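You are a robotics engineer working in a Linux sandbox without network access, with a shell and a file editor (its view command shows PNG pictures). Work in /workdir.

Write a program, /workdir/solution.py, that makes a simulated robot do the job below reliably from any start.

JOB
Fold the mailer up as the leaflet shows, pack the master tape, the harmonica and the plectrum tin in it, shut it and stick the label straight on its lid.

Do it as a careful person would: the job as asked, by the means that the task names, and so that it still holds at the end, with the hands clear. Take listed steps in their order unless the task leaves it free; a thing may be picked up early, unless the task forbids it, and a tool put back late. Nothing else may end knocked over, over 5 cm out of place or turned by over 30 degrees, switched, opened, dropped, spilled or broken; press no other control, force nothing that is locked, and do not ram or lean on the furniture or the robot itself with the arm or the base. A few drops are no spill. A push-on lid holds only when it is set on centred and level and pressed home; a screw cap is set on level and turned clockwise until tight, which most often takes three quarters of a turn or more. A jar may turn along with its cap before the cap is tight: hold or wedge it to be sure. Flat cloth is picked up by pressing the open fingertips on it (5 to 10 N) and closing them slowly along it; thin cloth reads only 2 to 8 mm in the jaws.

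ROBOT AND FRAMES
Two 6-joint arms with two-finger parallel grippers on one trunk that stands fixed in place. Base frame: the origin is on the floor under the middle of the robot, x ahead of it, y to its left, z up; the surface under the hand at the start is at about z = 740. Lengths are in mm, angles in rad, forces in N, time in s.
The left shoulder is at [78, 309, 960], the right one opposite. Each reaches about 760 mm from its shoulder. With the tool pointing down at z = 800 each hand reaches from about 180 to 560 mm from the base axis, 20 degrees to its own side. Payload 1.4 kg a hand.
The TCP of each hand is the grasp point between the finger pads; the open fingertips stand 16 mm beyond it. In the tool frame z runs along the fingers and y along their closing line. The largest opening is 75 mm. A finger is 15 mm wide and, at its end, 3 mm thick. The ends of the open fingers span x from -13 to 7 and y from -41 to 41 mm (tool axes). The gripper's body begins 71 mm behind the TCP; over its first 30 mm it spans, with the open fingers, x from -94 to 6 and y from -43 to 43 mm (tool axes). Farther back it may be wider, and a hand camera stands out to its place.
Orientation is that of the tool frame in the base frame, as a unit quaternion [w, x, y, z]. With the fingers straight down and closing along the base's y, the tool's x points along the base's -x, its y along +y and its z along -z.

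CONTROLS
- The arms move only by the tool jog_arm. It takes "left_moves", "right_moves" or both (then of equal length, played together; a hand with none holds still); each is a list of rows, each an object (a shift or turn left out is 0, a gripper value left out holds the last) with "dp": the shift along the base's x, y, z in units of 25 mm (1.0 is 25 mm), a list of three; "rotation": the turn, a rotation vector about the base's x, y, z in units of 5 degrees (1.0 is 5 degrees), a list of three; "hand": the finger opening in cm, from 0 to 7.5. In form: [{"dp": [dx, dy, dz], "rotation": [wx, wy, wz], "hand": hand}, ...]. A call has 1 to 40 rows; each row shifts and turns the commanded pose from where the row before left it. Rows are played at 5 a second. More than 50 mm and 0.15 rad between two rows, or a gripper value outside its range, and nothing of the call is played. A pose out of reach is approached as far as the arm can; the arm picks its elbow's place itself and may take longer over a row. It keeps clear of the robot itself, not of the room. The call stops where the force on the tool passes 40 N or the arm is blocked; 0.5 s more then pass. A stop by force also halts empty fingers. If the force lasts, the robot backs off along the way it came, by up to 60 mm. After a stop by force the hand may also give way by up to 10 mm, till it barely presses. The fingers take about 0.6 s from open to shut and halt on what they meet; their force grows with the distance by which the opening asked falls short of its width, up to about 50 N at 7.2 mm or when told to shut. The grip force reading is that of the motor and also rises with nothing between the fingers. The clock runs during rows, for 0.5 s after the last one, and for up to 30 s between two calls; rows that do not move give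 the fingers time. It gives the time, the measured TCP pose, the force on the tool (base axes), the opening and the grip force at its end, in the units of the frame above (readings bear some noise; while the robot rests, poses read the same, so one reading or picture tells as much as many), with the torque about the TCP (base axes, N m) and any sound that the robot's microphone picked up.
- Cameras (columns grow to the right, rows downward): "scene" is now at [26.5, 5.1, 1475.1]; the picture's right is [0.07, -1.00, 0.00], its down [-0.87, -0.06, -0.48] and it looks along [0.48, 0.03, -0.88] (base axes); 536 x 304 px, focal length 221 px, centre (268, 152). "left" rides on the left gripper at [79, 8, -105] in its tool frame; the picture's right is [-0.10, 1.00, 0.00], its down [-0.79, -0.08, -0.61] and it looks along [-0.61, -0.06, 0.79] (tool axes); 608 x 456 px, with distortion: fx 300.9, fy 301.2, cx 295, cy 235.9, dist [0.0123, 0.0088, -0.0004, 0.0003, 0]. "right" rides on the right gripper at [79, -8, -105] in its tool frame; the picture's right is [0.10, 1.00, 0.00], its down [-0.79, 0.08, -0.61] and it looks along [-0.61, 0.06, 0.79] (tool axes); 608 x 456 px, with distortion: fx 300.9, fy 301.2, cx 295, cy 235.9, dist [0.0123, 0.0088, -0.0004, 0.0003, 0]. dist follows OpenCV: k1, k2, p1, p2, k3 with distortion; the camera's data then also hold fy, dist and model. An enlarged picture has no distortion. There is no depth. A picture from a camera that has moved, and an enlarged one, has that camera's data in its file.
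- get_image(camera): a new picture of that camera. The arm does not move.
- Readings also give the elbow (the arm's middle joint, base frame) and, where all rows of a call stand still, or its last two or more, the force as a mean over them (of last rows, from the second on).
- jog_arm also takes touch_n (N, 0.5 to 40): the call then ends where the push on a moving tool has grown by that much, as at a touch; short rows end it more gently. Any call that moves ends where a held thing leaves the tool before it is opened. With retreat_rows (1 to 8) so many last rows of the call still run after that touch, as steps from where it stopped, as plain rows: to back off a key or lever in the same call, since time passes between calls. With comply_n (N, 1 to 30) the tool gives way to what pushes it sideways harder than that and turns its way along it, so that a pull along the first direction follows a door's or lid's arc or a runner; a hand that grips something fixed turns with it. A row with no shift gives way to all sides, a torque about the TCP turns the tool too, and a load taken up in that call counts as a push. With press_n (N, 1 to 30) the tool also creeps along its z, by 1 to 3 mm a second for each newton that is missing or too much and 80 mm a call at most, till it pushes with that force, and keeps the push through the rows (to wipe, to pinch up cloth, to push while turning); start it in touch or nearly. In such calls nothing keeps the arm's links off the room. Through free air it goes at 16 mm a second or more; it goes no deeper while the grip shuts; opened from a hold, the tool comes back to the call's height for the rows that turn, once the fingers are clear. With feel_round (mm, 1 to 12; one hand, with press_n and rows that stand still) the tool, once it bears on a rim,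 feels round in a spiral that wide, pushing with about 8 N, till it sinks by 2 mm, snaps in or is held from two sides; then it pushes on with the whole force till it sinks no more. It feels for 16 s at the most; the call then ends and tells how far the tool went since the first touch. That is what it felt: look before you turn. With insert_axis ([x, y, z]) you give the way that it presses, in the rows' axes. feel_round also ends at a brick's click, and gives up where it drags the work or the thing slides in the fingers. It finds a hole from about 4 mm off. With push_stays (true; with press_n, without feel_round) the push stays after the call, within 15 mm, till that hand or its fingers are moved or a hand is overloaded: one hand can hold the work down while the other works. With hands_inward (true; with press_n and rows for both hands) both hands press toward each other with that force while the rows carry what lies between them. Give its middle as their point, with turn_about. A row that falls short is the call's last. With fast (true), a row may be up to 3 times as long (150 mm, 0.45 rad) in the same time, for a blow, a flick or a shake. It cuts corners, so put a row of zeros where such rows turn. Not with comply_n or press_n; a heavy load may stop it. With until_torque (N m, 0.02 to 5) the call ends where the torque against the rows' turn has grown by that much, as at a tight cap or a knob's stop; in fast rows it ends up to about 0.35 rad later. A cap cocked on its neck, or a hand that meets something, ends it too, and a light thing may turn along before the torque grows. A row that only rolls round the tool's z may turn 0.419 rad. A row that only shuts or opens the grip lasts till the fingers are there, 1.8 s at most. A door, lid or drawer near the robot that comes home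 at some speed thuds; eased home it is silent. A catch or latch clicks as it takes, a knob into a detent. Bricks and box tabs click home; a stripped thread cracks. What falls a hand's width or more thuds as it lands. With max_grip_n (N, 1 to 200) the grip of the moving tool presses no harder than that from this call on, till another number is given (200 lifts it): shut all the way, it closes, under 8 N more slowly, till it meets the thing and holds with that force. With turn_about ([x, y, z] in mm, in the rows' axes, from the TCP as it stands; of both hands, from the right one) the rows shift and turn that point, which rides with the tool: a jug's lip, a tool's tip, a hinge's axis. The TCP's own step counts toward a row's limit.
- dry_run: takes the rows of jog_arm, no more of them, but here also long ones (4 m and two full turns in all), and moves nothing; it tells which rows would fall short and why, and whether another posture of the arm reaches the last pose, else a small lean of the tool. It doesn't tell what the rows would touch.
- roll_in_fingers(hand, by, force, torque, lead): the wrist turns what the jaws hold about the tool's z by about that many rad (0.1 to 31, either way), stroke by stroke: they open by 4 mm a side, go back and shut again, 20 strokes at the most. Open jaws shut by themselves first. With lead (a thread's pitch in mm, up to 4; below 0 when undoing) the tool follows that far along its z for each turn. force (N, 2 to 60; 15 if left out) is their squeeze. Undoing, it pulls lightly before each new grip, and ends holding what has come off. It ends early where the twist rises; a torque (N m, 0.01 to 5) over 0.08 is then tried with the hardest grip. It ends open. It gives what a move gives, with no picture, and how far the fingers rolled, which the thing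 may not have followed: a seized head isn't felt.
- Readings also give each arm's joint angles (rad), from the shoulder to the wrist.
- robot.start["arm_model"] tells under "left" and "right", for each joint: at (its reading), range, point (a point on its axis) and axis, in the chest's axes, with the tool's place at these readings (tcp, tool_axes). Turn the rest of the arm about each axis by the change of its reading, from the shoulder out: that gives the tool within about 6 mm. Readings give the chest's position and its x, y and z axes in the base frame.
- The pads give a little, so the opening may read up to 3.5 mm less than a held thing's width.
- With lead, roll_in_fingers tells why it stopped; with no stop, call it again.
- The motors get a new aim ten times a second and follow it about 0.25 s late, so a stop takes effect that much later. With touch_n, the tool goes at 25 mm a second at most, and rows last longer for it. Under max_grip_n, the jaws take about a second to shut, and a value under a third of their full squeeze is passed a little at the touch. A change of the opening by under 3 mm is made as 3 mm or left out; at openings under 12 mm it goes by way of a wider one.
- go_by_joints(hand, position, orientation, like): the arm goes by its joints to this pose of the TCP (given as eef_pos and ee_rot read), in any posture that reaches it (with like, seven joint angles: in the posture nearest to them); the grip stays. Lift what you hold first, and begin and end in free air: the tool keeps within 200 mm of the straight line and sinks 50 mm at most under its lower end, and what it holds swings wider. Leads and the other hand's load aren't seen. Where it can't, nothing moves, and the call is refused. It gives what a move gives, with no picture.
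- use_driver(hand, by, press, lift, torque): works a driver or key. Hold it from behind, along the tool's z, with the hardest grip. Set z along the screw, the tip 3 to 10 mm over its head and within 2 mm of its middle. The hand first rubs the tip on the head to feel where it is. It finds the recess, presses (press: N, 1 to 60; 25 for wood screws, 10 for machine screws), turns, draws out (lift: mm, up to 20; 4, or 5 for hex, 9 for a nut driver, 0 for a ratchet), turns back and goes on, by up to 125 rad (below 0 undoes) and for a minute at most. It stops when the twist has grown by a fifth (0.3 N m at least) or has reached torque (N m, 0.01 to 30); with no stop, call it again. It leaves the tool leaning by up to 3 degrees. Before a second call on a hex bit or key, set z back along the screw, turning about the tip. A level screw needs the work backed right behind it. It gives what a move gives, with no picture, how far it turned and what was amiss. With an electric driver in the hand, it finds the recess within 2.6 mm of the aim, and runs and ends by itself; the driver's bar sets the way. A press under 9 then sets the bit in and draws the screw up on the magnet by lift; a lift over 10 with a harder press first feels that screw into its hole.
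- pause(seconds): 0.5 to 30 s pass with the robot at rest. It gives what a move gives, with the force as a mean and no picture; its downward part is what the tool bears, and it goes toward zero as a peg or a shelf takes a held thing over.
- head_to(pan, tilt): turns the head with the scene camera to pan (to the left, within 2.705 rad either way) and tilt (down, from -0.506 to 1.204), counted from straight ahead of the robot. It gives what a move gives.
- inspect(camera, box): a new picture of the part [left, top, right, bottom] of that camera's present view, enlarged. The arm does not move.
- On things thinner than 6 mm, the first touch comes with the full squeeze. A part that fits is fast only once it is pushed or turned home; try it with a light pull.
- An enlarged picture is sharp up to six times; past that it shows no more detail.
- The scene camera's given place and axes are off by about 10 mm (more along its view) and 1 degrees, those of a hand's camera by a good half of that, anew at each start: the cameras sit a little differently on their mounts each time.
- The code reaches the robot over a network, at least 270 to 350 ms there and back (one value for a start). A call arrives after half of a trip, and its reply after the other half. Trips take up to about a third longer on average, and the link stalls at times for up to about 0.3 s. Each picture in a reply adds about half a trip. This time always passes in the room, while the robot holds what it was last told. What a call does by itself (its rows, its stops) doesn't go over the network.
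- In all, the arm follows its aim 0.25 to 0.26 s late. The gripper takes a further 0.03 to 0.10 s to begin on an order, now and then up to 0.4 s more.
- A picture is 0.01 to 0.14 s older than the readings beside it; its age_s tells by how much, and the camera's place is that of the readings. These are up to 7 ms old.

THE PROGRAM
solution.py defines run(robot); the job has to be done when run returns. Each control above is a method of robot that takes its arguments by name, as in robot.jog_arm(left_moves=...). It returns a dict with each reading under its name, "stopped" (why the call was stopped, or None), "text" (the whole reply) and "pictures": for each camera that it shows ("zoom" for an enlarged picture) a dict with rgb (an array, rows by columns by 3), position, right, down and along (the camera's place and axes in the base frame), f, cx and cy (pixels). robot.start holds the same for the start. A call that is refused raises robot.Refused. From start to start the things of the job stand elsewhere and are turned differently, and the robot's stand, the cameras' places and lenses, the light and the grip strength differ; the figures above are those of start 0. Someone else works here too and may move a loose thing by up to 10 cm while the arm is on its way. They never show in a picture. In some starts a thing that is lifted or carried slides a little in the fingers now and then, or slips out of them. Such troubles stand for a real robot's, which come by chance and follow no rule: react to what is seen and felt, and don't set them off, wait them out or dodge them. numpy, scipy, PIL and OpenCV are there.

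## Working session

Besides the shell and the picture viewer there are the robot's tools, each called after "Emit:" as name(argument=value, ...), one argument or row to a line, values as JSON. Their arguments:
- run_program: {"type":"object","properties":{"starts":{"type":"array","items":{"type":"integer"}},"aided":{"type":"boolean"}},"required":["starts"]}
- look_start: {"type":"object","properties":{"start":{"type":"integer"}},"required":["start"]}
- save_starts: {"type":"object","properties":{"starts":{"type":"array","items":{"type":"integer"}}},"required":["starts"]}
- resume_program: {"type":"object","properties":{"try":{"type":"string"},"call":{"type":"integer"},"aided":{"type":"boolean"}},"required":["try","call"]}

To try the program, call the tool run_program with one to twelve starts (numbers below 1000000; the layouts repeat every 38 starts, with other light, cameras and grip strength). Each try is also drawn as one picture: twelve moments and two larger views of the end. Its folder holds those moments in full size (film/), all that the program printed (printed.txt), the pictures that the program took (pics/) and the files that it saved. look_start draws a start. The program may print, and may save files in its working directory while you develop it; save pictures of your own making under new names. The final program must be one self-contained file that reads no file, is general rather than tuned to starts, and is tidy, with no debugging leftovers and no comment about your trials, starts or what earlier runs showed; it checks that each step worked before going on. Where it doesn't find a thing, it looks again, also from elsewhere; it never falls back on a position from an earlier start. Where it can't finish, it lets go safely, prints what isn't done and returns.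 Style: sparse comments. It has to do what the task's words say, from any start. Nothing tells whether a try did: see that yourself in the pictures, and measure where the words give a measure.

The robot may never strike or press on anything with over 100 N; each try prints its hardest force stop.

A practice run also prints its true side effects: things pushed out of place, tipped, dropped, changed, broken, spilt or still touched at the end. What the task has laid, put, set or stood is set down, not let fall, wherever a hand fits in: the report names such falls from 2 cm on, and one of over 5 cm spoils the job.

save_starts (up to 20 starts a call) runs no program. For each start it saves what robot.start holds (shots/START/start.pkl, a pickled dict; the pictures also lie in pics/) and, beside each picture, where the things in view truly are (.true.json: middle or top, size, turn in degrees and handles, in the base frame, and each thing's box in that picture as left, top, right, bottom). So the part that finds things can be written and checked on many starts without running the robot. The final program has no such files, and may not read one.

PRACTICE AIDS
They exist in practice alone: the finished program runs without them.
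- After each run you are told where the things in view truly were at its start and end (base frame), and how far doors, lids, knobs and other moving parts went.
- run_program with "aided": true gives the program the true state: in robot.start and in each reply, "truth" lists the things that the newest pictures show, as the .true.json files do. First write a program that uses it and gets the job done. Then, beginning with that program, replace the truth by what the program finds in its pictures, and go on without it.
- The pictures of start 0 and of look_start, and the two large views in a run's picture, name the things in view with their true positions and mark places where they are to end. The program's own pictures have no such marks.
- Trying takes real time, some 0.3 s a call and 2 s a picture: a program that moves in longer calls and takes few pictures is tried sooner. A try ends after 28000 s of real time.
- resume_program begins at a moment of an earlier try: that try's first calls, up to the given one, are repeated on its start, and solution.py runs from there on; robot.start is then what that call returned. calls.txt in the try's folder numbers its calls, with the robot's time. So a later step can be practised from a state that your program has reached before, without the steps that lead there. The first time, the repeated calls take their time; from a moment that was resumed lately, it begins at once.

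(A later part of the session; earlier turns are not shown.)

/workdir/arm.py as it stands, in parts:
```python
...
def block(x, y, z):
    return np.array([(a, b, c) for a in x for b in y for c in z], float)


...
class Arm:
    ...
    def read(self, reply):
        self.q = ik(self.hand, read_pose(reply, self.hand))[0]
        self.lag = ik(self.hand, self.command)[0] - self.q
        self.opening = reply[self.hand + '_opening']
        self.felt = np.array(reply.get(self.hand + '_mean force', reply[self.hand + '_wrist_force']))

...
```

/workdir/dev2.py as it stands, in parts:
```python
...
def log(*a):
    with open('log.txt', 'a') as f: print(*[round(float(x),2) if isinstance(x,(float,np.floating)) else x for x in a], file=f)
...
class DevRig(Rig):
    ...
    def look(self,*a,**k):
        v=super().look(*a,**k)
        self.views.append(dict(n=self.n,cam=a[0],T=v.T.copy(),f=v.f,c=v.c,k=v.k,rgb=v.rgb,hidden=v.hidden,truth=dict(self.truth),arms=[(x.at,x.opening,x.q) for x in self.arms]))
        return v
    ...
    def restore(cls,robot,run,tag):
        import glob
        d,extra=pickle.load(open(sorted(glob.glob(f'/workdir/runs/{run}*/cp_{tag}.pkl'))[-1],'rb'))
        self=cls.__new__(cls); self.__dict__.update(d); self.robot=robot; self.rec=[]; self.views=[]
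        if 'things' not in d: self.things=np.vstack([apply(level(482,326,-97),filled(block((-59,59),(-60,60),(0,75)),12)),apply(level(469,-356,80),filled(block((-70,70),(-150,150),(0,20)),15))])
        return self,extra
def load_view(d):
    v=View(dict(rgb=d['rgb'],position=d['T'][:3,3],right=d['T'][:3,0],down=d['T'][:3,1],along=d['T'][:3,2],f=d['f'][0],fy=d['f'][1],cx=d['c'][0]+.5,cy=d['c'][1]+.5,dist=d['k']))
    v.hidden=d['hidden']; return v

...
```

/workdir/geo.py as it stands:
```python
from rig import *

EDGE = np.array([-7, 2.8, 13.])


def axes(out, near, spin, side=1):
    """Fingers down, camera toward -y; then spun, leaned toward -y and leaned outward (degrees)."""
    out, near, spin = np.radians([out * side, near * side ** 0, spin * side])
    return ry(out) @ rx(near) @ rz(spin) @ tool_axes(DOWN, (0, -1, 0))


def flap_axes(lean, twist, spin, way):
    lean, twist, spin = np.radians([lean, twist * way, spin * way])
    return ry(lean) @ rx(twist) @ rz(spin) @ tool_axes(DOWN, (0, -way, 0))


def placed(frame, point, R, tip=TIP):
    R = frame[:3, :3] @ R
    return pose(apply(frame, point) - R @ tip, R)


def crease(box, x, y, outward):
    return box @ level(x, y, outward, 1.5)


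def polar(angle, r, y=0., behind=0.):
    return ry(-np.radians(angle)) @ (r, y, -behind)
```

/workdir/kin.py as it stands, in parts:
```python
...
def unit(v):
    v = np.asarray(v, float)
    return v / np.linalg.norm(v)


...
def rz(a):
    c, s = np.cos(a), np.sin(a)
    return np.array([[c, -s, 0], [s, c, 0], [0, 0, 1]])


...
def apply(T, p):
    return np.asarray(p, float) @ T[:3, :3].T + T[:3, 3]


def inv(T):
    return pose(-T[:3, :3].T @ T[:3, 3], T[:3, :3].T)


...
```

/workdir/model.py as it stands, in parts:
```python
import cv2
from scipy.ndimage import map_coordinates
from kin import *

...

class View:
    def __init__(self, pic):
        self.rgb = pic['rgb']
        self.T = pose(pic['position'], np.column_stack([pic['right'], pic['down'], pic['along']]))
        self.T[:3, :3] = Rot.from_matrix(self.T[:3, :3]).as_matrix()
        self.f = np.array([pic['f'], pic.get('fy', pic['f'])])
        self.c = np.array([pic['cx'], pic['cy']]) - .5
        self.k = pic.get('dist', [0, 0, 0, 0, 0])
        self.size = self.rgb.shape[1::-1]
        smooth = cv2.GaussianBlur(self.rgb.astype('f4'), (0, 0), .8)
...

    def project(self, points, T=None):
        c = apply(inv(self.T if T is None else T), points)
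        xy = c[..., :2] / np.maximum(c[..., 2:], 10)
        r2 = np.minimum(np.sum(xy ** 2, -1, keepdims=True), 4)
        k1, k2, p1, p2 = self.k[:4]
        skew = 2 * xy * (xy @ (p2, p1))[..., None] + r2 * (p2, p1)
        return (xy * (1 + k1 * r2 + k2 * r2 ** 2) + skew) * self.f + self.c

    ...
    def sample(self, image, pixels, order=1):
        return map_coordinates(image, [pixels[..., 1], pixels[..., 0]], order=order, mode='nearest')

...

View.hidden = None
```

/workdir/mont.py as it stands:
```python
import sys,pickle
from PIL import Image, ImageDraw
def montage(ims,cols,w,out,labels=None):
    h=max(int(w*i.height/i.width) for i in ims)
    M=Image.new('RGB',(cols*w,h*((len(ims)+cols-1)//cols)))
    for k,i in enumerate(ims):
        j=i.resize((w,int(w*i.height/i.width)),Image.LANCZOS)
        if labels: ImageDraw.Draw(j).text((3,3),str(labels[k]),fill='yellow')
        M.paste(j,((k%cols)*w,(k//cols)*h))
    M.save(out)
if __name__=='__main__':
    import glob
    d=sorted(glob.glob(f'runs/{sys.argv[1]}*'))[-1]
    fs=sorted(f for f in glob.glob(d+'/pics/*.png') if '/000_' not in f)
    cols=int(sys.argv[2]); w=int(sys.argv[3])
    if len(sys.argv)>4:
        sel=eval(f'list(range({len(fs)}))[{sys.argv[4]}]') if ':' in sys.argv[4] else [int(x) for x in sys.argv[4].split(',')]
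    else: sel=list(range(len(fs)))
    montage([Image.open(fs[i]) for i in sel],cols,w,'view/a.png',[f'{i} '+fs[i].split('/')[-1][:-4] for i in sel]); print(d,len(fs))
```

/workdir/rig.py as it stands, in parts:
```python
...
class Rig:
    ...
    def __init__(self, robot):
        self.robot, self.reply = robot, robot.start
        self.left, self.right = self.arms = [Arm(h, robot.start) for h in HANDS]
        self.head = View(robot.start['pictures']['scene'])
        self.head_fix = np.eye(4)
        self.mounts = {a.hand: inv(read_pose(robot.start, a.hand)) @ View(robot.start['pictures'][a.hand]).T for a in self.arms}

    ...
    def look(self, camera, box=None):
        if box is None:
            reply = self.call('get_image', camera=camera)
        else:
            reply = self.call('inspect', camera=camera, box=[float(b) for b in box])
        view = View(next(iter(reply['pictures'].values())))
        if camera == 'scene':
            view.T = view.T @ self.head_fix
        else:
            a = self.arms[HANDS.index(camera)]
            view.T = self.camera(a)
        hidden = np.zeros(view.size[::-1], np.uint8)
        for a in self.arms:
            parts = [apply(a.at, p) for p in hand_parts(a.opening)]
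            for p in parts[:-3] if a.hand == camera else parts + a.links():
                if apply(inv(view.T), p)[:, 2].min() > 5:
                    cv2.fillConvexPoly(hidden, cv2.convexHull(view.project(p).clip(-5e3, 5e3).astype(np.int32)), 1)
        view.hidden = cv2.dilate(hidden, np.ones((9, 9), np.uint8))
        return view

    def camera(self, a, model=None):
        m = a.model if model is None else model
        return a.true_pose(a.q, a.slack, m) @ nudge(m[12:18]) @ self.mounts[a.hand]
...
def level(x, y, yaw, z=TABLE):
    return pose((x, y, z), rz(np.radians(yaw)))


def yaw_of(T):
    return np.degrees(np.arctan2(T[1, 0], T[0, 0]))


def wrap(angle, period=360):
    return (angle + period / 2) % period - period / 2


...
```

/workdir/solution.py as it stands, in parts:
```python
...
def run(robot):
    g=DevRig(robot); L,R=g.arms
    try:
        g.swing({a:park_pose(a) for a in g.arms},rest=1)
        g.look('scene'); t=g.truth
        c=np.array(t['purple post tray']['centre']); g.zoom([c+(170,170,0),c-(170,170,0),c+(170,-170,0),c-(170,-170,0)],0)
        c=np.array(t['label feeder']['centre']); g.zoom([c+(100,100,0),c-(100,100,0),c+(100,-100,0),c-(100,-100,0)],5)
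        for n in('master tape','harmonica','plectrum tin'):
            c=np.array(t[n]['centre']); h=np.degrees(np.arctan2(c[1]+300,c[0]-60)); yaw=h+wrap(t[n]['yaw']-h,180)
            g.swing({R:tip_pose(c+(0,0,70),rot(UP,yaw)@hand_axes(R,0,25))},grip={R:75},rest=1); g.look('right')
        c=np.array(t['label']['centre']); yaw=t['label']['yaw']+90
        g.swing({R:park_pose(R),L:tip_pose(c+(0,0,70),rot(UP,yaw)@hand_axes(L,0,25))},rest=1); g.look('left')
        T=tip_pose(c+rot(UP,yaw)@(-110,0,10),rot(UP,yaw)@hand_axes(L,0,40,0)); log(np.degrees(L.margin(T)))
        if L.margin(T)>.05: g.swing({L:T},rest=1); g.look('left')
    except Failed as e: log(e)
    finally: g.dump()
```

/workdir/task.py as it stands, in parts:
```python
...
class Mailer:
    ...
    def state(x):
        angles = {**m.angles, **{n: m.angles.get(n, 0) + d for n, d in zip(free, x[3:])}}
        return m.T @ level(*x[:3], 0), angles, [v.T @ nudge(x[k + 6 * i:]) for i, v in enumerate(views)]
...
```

```bash
cd /workdir; python3 - <<'E'
from mont import *
import glob
ims=[]
for s in (21,28,33):
    fs=sorted(f for f in glob.glob(f'runs/055_start{s}/pics/*.png') if '/000_' not in f)
    ims+=[Image.open(f) for f in fs]; print(len(fs))
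montage([i.resize((i.width,i.height)) if i.height<i.width else i.crop((0,0,i.width,i.height)).resize((int(i.width*1.0),i.height)) for i in ims],8,240,'view/a.png')
fs=sorted(f for f in glob.glob(f'runs/055_start21/pics/*.png') if '/000_' not in f)
montage([Image.open(f) for f in fs[1:]],4,480,'view/b.png')
E
```

```text
8
8
8
```

View /workdir/view/a.png

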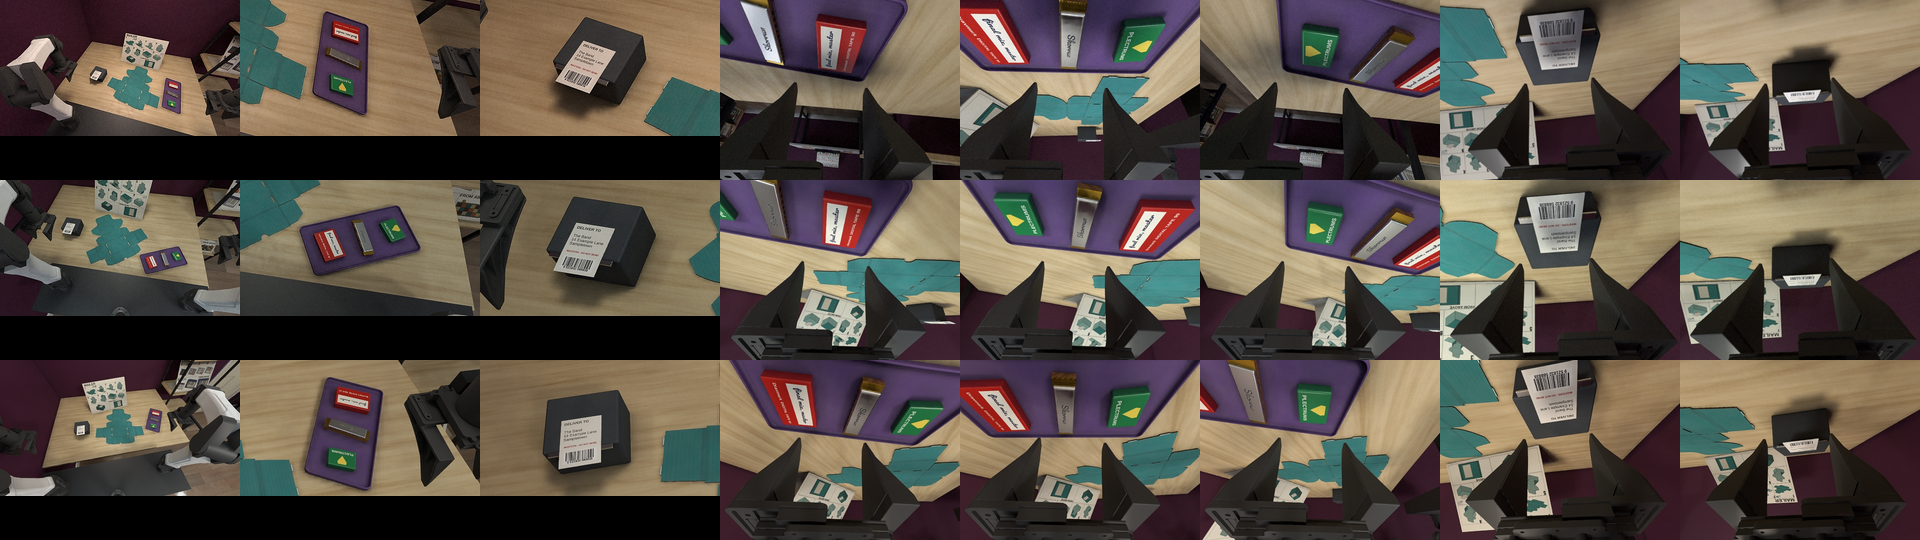

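View /workdir/view/b.png

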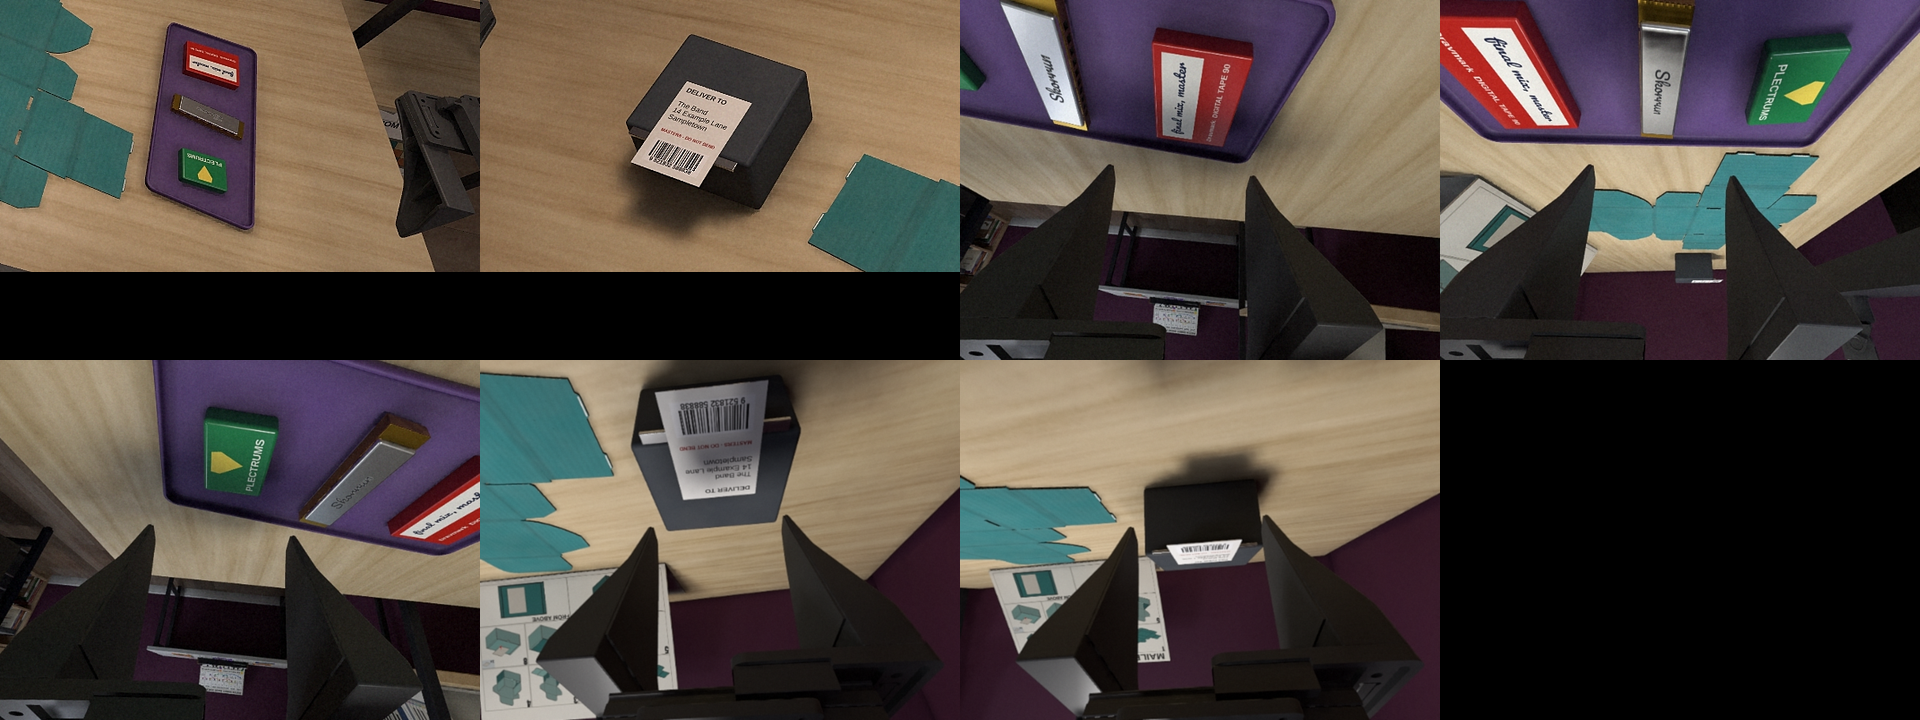

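```bash
cd /workdir; cat > c1.py <<'E'
import pickle,glob
from dev2 import *
import matplotlib; matplotlib.use('Agg')
import matplotlib.pyplot as plt
E
python3 c1.py 2>&1 | tail -1; cat > c1.py <<'E'
import pickle,glob
from dev2 import *
from mont import *
ims=[]
def chroma(v):
    L=np.log(v.smooth+6); r,g,b=np.moveaxis(L,-1,0); return np.stack([r-b,g-(r+b)/2,L.mean(-1)],-1)
for s in (21,3,8,14,28,33):
    V=pickle.load(open(f'runs/055_start{s}/views.pkl','rb'))
    for k in (1,2,4):
        v=load_view(V[k]); c=chroma(v); r,g,b=np.moveaxis(v.smooth,-1,0)
        w=(r>g)&(g>b)&(r<1.5*g)&(r>1.15*b)&(r>60); ref=np.median(c[w],0); d=c-ref
        print(s,k,np.round(ref*100),np.round(np.std(c[w],0)*100))
        P=np.zeros((300,300),'f4'); u=(d[...,:2].reshape(-1,2)*(75,-110)+(170,150)).astype(int).clip(0,299); m=d[...,2].ravel()>-1.3
        np.add.at(P,(u[m,1],u[m,0]),1); C=np.zeros((300,300,3),'f4'); np.add.at(C,(u[m,1],u[m,0]),v.smooth.reshape(-1,3)[m])
        img=C/np.maximum(P,1)[...,None]; img=img/np.maximum(img.max(-1,keepdims=True),1)*np.clip(np.log1p(P)/4,0,1)[...,None]*255
        img[150,::4]=255; img[::4,170]=255; img[150-55,::8]=255;img[205,::8]=255; img[::8,95]=255; img[::8,245]=255;img[::8,133]=255
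        if s in(21,3,28,33): ims.append(Image.fromarray(img.astype('u1')))
montage(ims,6,300,'view/a.png')
E
python3 c1.py
```

```text
ModuleNotFoundError: No module named 'matplotlib'
21 1 [ 48.   4. 484.] [ 7.  2. 24.]
21 2 [ 51.   4. 478.] [ 9.  2. 17.]
21 4 [ 31.   5. 516.] [12.  5. 22.]
3 1 [ 31.   5. 488.] [ 6.  3. 23.]
3 2 [ 35.   5. 476.] [ 3.  1. 16.]
3 4 [ 36.   5. 483.] [16.  6. 20.]
8 1 [ 35.   7. 497.] [ 6.  2. 22.]
8 2 [ 41.   7. 487.] [ 4.  1. 18.]
8 4 [ 35.   6. 510.] [16.  6. 23.]
14 1 [ 28.   6. 478.] [ 6.  2. 18.]
14 2 [ 31.   6. 467.] [ 3.  1. 14.]
14 4 [ 27.   7. 493.] [13.  5. 26.]
28 1 [ 34.   7. 481.] [ 6.  3. 19.]
28 2 [ 39.   8. 470.] [ 3.  1. 14.]
28 4 [ 34.   7. 515.] [15.  6. 22.]
33 1 [ 41.   7. 488.] [ 6.  2. 17.]
33 2 [ 44.   6. 471.] [ 4.  1. 16.]
33 4 [ 41.   6. 499.] [13.  5. 20.]
```

View /workdir/view/a.png

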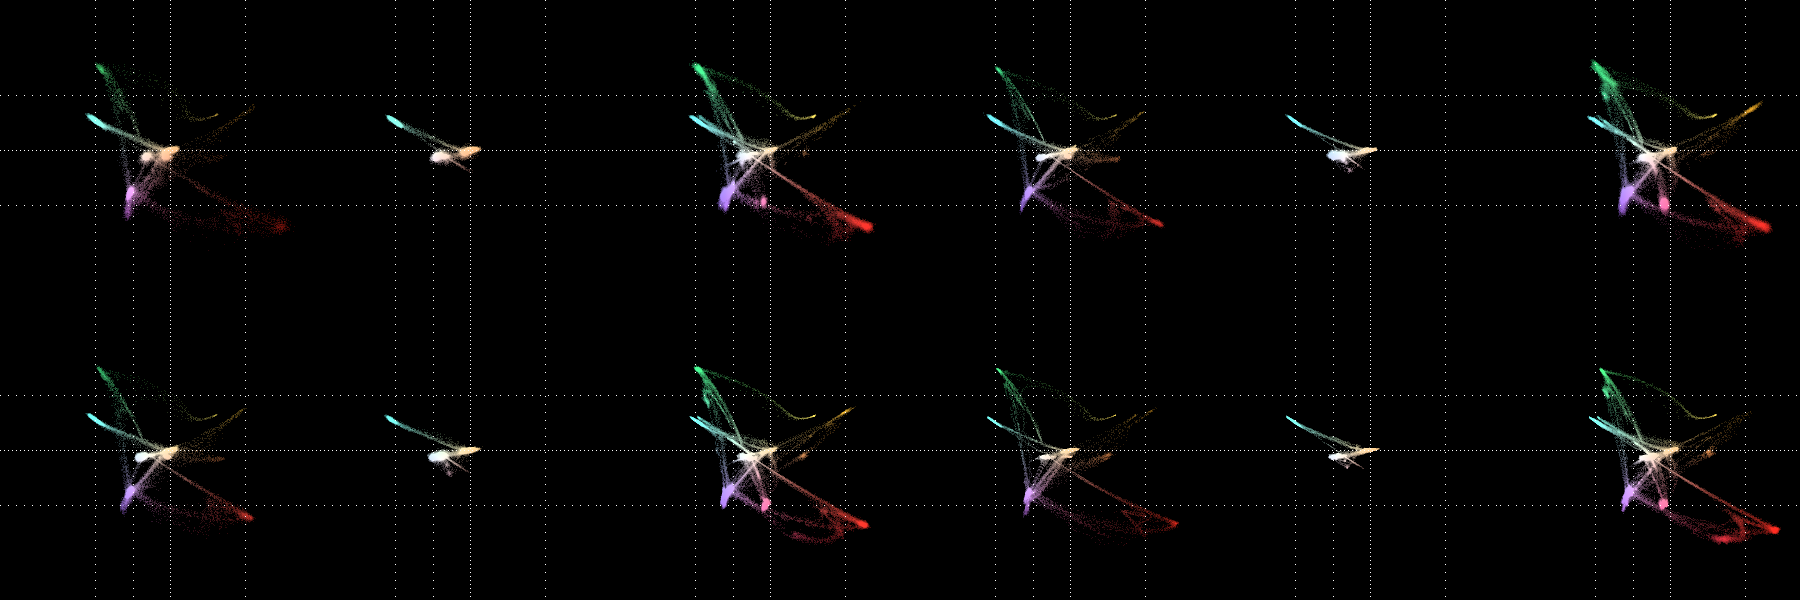

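```bash
cd /workdir
python3 - <<'E'
s=open('model.py').read()
s=s.replace('''    def project(self, points, T=None):''','''    @cached_property
    def tint(self):
        r, g, b = np.moveaxis(np.log(self.smooth + 6), -1, 0)
        return np.stack([r - b, g - (r + b) / 2, (r + g + b) / 3], -1)

    def wood_tint(self):
        r, g, b = np.moveaxis(self.smooth, -1, 0)
        return np.median(self.tint[(r > g) & (g > b) & (r < 1.5 * g) & (r > 1.2 * b) & (r > 70)], 0)

    @cached_property
    def colours(self):
        tint = self.tint - self.wood
        nearest = np.argmin([np.sum((tint[..., :2] - t) ** 2 * (1, 2.5), -1) for t in TINTS.values()], 0)
        return np.where((tint[..., 2] < -1.05) & (nearest < 2), len(TINTS), nearest)

    def weighed(self, other=0., **weights):
        """A picture of weights, by the colour of each pixel; zero where an arm is in the way."""
        return np.array([weights.get(name, other) for name in (*TINTS, 'dark')], 'f4')[self.colours] * (self.hidden == 0)

    def project(self, points, T=None):''')
s=s.replace("import cv2\n","import cv2\nfrom functools import cached_property, lru_cache\n")
s=s.replace("class View:\n","""TINTS = {'wood': (0, 0), 'grey': (-.34, -.06), 'teal': (-.95, .26), 'green': (-.9, .72), 'purple': (-.55, -.42), 'maroon': (-.05, -.5),
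         'red': (1, -.62), 'yellow': (.75, .3), 'brown': (.62, -.05)}


class View:
    hidden = wood = None

""").replace("\nView.hidden = None\n","")
open('model.py','w').write(s)
s=open('rig.py').read()
s=s.replace("        view.hidden = cv2.dilate(hidden, np.ones((9, 9), np.uint8))\n","        view.hidden = cv2.dilate(hidden, np.ones((9, 9), np.uint8))\n        if camera not in self.woods:\n            self.woods[camera] = view.wood_tint()\n        view.wood = self.woods[camera]\n")
s=s.replace("        self.head_fix = np.eye(4)\n","        self.head_fix, self.woods = np.eye(4), {}\n")
open('rig.py','w').write(s)
s=open('dev2.py').read()
s=s.replace("hidden=v.hidden,truth","hidden=v.hidden,wood=v.wood,truth").replace("v.hidden=d['hidden']; return v","v.hidden=d['hidden']; v.wood=d.get('wood'); return v")
s=s.replace("        return self,extra","        if 'woods' not in d: self.woods={'scene':np.array([.48,.04,4.84]),'right':np.array([.31,.05,5.1]),'left':np.array([.31,.05,5.1])}\n        return self,extra")
open('dev2.py','w').write(s)
E
cat > see.py <<'E'
from geo import *
from collections import namedtuple

Thing = namedtuple('Thing', 'name size inside ring')
TAPE = Thing('master tape', (80, 58, 16), dict(red=1, grey=.3, brown=.3, maroon=.2), dict(red=1))
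TIN = Thing('plectrum tin', (60, 46, 16), dict(green=1, yellow=1, grey=.1), dict(green=1))
HARMONICA = Thing('harmonica', (100, 27, 18), dict(grey=1, yellow=.8, brown=.8, dark=.3), dict(grey=1, red=1, green=1, dark=.7))
LABEL = Thing('label', (64, 90, 0), dict(grey=1, dark=-.3), dict(grey=1, teal=.3))
TRAY = Thing('tray', (140, 300, 8), dict(purple=1, red=.5, green=.5, grey=.2, yellow=.3, brown=.2), dict(purple=1, maroon=1))


def corners(thing):
    x, y, z = np.array(thing.size) / 2
    return block((-x, x), (-y, y), (-z, z))


def grid(lo, hi, step, z):
    X, Y = np.meshgrid(np.arange(lo[0], hi[0], step), np.arange(lo[1], hi[1], step))
    return np.stack([X, Y, np.full(X.shape, z)], -1)


def search(view, thing, z, near, reach):
    """The best place for a level thing whose middle is at height z, and how well it matches there."""
    step, half = min(thing.size[:2]) / 16, np.array(thing.size[:2]) / 2
    n = int(np.linalg.norm(half) / step) + 8
    points = grid(np.subtract(near[:2], reach + n * step), np.add(near[:2], reach + n * step), step, z + thing.size[2] / 2)
    uv = view.project(points)
    inside, ring = ((view.sample(view.weighed(**w), uv) * view.inside(uv)).astype('f4') for w in (dict(thing.inside, other=-.5), thing.ring))
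    cells = grid((-n, -n), (n + 1, n + 1), 1, 0) * step
    best = (-9,)
    for yaw in range(0, 180, 6):
        out = (np.abs(cells @ rz(np.radians(yaw)))[..., :2] - half).max(-1) / step
        a, b = ((mask / mask.sum()).astype('f4') for mask in (out < 0, (out > 3) & (out < 6)))
        _, value, _, (i, j) = cv2.minMaxLoc(cv2.matchTemplate(inside, a, cv2.TM_CCORR) - cv2.matchTemplate(ring, b, cv2.TM_CCORR))
        best = max(best, (value, *points[j + n, i + n, :2], yaw))
    return level(*best[1:], z), best[0]


def fit_block(view, thing, state, sigma, reaches=(12, 8, 5, 3, 3)):
    """Fit the outline of a block to its colours; returns its pose and the share of the outline that agrees."""
    image = np.sign(view.weighed(**dict(thing.inside, other=-1)))
    sigma, box = np.array(sigma, float), corners(thing)
    x = np.zeros(len(sigma))
    for reach in reaches:
        T = state(x * sigma)
        scale = view.f[0] / apply(inv(view.T), T[:3, 3])[2]
        hull = box[cv2.convexHull(view.project(apply(T, box)).astype('f4'), returnPoints=False)[:, 0]]
        pairs = [(p + (q - p) * t, unit(q - p)) for p, q in zip(hull, np.roll(hull, -1, 0)) if np.any(p != q)
                 for t in np.linspace(.12, .88, int(np.linalg.norm(q - p) / 4))]
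        points, ways = np.array(pairs).transpose(1, 0, 2)
        uv = view.project(apply(T, points))
        d = view.project(apply(T, points + ways)) - uv
        n = d[:, ::-1] * (1, -1) / np.linalg.norm(d, axis=1, keepdims=True)
        line = uv[:, None] + np.linspace(-reach, reach, 21)[:, None] * scale * n[:, None]
        profile = view.sample(image, line) * view.inside(line)
        ok = (profile != 0).mean(1) > .9
        if ok.sum() < 8:
            return T, 0
        seen = uv + profile.mean(1, keepdims=True) * reach * scale * n

        def errors(y):
            return np.sum((view.project(apply(state(y * sigma), points)) - seen) * n, 1)[ok] / scale
        x = least_squares(lambda y: np.r_[errors(y), y], x, loss='soft_l1', f_scale=reach / 4).x
    return state(x * sigma), np.sum(np.abs(errors(x)) < 2) / max(ok.sum(), .6 * len(ok))


def spot(view, thing, z, near, reach):
    T, match = search(view, thing, z, near, reach)
    T, share = fit_block(view, thing, lambda x: T @ level(*x, 0), (15, 15, 15))
    return T, match, share
E
cat > c2.py <<'E'
import pickle,glob,time
from dev2 import *
from see import *
from mont import *
ims=[]
def drawb(v,T,th,img):
    c=v.project(apply(T,corners(th))); cv2.polylines(img,[cv2.convexHull(c.astype('f4')).round().astype('i4')],True,(0,255,255),1)
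for s in (21,3,8,14,28,33):
    V=pickle.load(open(f'runs/055_start{s}/views.pkl','rb')); W={}
    vs=[load_view(d) for d in V]; t=V[-1]['truth']
    for v,d in zip(vs,V): v.wood=W.setdefault(d['cam'],v.wood_tint())
    print(s,{k:np.round(w*100) for k,w in W.items()})
    for k,ths in((0,(TRAY,TAPE,TIN,LABEL)),(1,(TAPE,HARMONICA,TIN,TRAY)),(2,(LABEL,)),(3,(TAPE,)),(4,(HARMONICA,)),(5,(TIN,)),(6,(LABEL,))):
        v=vs[k]; img=v.rgb.copy(); o=''
        for th in ths:
            q=t['purple post tray' if th is TRAY else th.name]; t0=time.time()
            T,a,b=spot(v,th,748 if th is TRAY else q['centre'][2],np.array(q['centre'])+(30,-40,0),350 if k==0 else 150); drawb(v,T,th,img)
            o+=f" | {th.name[:4]} {T[:2,3]-q['centre'][:2]} {wrap(yaw_of(T)-q['yaw'],180):.0f} m{a:.2f} s{b:.2f}"
        print('  ',k,o)
        if s in(21,33) and k in(1,2,4,6):
            pal=np.array([(200,160,110),(220,220,220),(0,160,160),(0,200,0),(120,60,200),(100,0,60),(255,0,0),(255,255,0),(120,60,0),(0,0,0)],'u1')
            ims+=[Image.fromarray(img),Image.fromarray(pal[v.colours])]
montage(ims,4,450,'view/a.png')
E
python3 c2.py
```

```text
21 {'scene': array([ 46.,   3., 497.], dtype=float32), 'right': array([ 31.,   5., 488.], dtype=float32), 'left': array([ 36.,   5., 492.], dtype=float32)}
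   0  | tray [-0.7 19.9] 0 m0.53 s0.54 | mast [-5.4 20.4] 1 m0.46 s0.53 | plec [ 1.3 14.9] 40 m0.14 s0.45 | labe [ 33.9 -12.3] -83 m0.70 s0.37
   1  | mast [-6.4 20.6] -0 m0.63 s1.00 | harm [-2.8 20.1] 2 m0.82 s0.44 | plec [ 2.2 17.4] 13 m0.63 s0.42 | tray [-0.1 20. ] -1 m0.65 s0.35
   2  | labe [41.1 -9.5] -84 m0.73 s0.34
   3  | mast [-2.4 -4.4] -1 m0.57 s0.42
   4  | harm [ 6.1 -6.4] -2 m0.90 s0.98
   5  | plec [ -2.2 -16. ] -3 m0.73 s0.83
   6  | labe [39.1 -2.1] -84 m0.74 s0.51
3 {'scene': array([ 30.,   5., 481.], dtype=float32), 'right': array([ 36.,   5., 483.], dtype=float32), 'left': array([ 41.,   3., 468.], dtype=float32)}
   0  | tray [-7.5 -4. ] -1 m0.52 s0.65 | mast [-4.2 -6.2] -2 m0.41 s0.47 | plec [-229.6  221.2] -24 m0.10 s0.32 | labe [30.6 -9.9] 1 m0.61 s0.21
   1  | mast [-3.3 -7.2] -1 m0.57 s1.00 | harm [-4.9 -5.8] -4 m0.87 s0.53 | plec [-6.7 -4.5] 13 m0.52 s0.48 | tray [-6.6 -5.5] -1 m0.68 s0.76
   2  | labe [ 51.5 -29.4] -89 m0.75 s0.29
   3  | mast [-6.1 -5.8] -0 m0.62 s1.00
   4  | harm [-12.2  -5. ] -0 m0.85 s1.00
   5  | plec [-3.3 -4.8] -1 m0.77 s0.93
   6  | labe [19.  -2.6] 80 m0.84 s0.33
8 {'scene': array([ 35.,   6., 501.], dtype=float32), 'right': array([ 36.,   6., 504.], dtype=float32), 'left': array([ 37.,   6., 497.], dtype=float32)}
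   0  | tray [-9.8 27. ] 1 m0.49 s0.61 | mast [-12.3  31.9] 5 m0.30 s0.49 | plec [-9.4 25.1] -1 m0.14 s0.98 | labe [-28.1 -53.4] -2 m0.62 s0.20
   1  | mast [-14.3  33.1] 1 m0.59 s1.00 | harm [-12.5  28.9] -2 m0.78 s0.53 | plec [-9.1 23.4] -6 m0.59 s0.52 | tray [-9.1 26.5] 1 m0.65 s0.54
   2  | labe [  1.3 -23. ] 90 m0.69 s0.46
   3  | mast [-24.1  -5.4] -2 m0.55 s0.86
   4  | harm [-28.7 -10.9] -1 m0.71 s0.81
   5  | plec [-15.8  -3.6] -1 m0.44 s0.55
   6  | labe [12.6 -0.4] 87 m0.79 s0.29
14 {'scene': array([ 28.,   6., 480.], dtype=float32), 'right': array([ 29.,   8., 498.], dtype=float32), 'left': array([ 29.,   7., 473.], dtype=float32)}
   0  | tray [6.7 9.2] 0 m0.57 s0.98 | mast [6.4 9.7] -2 m0.41 s0.37 | plec [-228.7  224.5] 63 m0.10 s0.43 | labe [ -3.1 -67.3] 4 m0.66 s0.07
   1  | mast [6.  9.6] 1 m0.60 s1.00 | harm [8.  8.4] 3 m0.87 s0.51 | plec [9.  6.7] 8 m0.58 s0.57 | tray [7.4 9.2] 0 m0.71 s0.98
   2  | labe [31.7 -5.3] 3 m0.62 s0.11
   3  | mast [1.  0.9] -1 m0.56 s1.00
   4  | harm [-2.1  8.4] -1 m0.79 s1.00
   5  | plec [ 4.7 -6.9] -2 m0.10 s0.38
   6  | labe [35.2 18.3] -10 m0.62 s0.38
28 {'scene': array([ 35.,   7., 481.], dtype=float32), 'right': array([ 35.,   8., 511.], dtype=float32), 'left': array([ 38.,   8., 498.], dtype=float32)}
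   0  | tray [ 5.5 -0.9] 0 m0.63 s0.62 | mast [ 5.4 -1.3] -0 m0.50 s0.39 | plec [ 12.2 -10.1] -51 m0.11 s0.52 | labe [43.1 -9.7] -88 m0.69 s0.29
   1  | mast [ 6.  -1.2] -0 m0.58 s1.00 | harm [ 7.2 -2. ] -1 m0.87 s0.83 | plec [ 9.5 -3. ] 7 m0.59 s0.60 | tray [ 6.1 -1. ] -0 m0.71 s0.97
   2  | labe [46.7 -9.4] -88 m0.77 s0.29
   3  | mast [-5.   1.8] -2 m0.65 s1.00
   4  | harm [-9.2  1.5] -1 m0.79 s0.95
   5  | plec [1.5 7.3] -3 m0.70 s0.78
   6  | labe [-10.8  -5.5] -86 m0.66 s0.33
33 {'scene': array([ 38.,   6., 483.], dtype=float32), 'right': array([ 43.,   6., 495.], dtype=float32), 'left': array([ 48.,   6., 487.], dtype=float32)}
   0  | tray [-16.5  24.9] 0 m0.44 s0.72 | mast [358.6 320.8] -75 m0.29 s0.18 | plec [-319.   228.8] 1 m0.10 s0.33 | labe [ 7.1 40.8] -2 m0.62 s0.03
   1  | mast [-19.2  26.7] 0 m0.58 s1.00 | harm [-16.3  24.5] -3 m0.81 s0.61 | plec [-15.9  21.9] -6 m0.69 s0.60 | tray [-16.   24.2] 0 m0.68 s0.83
   2  | labe [10.8 44.1] -2 m0.62 s0.05
   3  | mast [3.6 4.1] 1 m0.66 s1.00
   4  | harm [9.5 4. ] 2 m0.84 s1.00
   5  | plec [4.5 5.2] 1 m0.67 s0.77
   6  | labe [ 9.2 -0.7] 78 m0.85 s0.34
```

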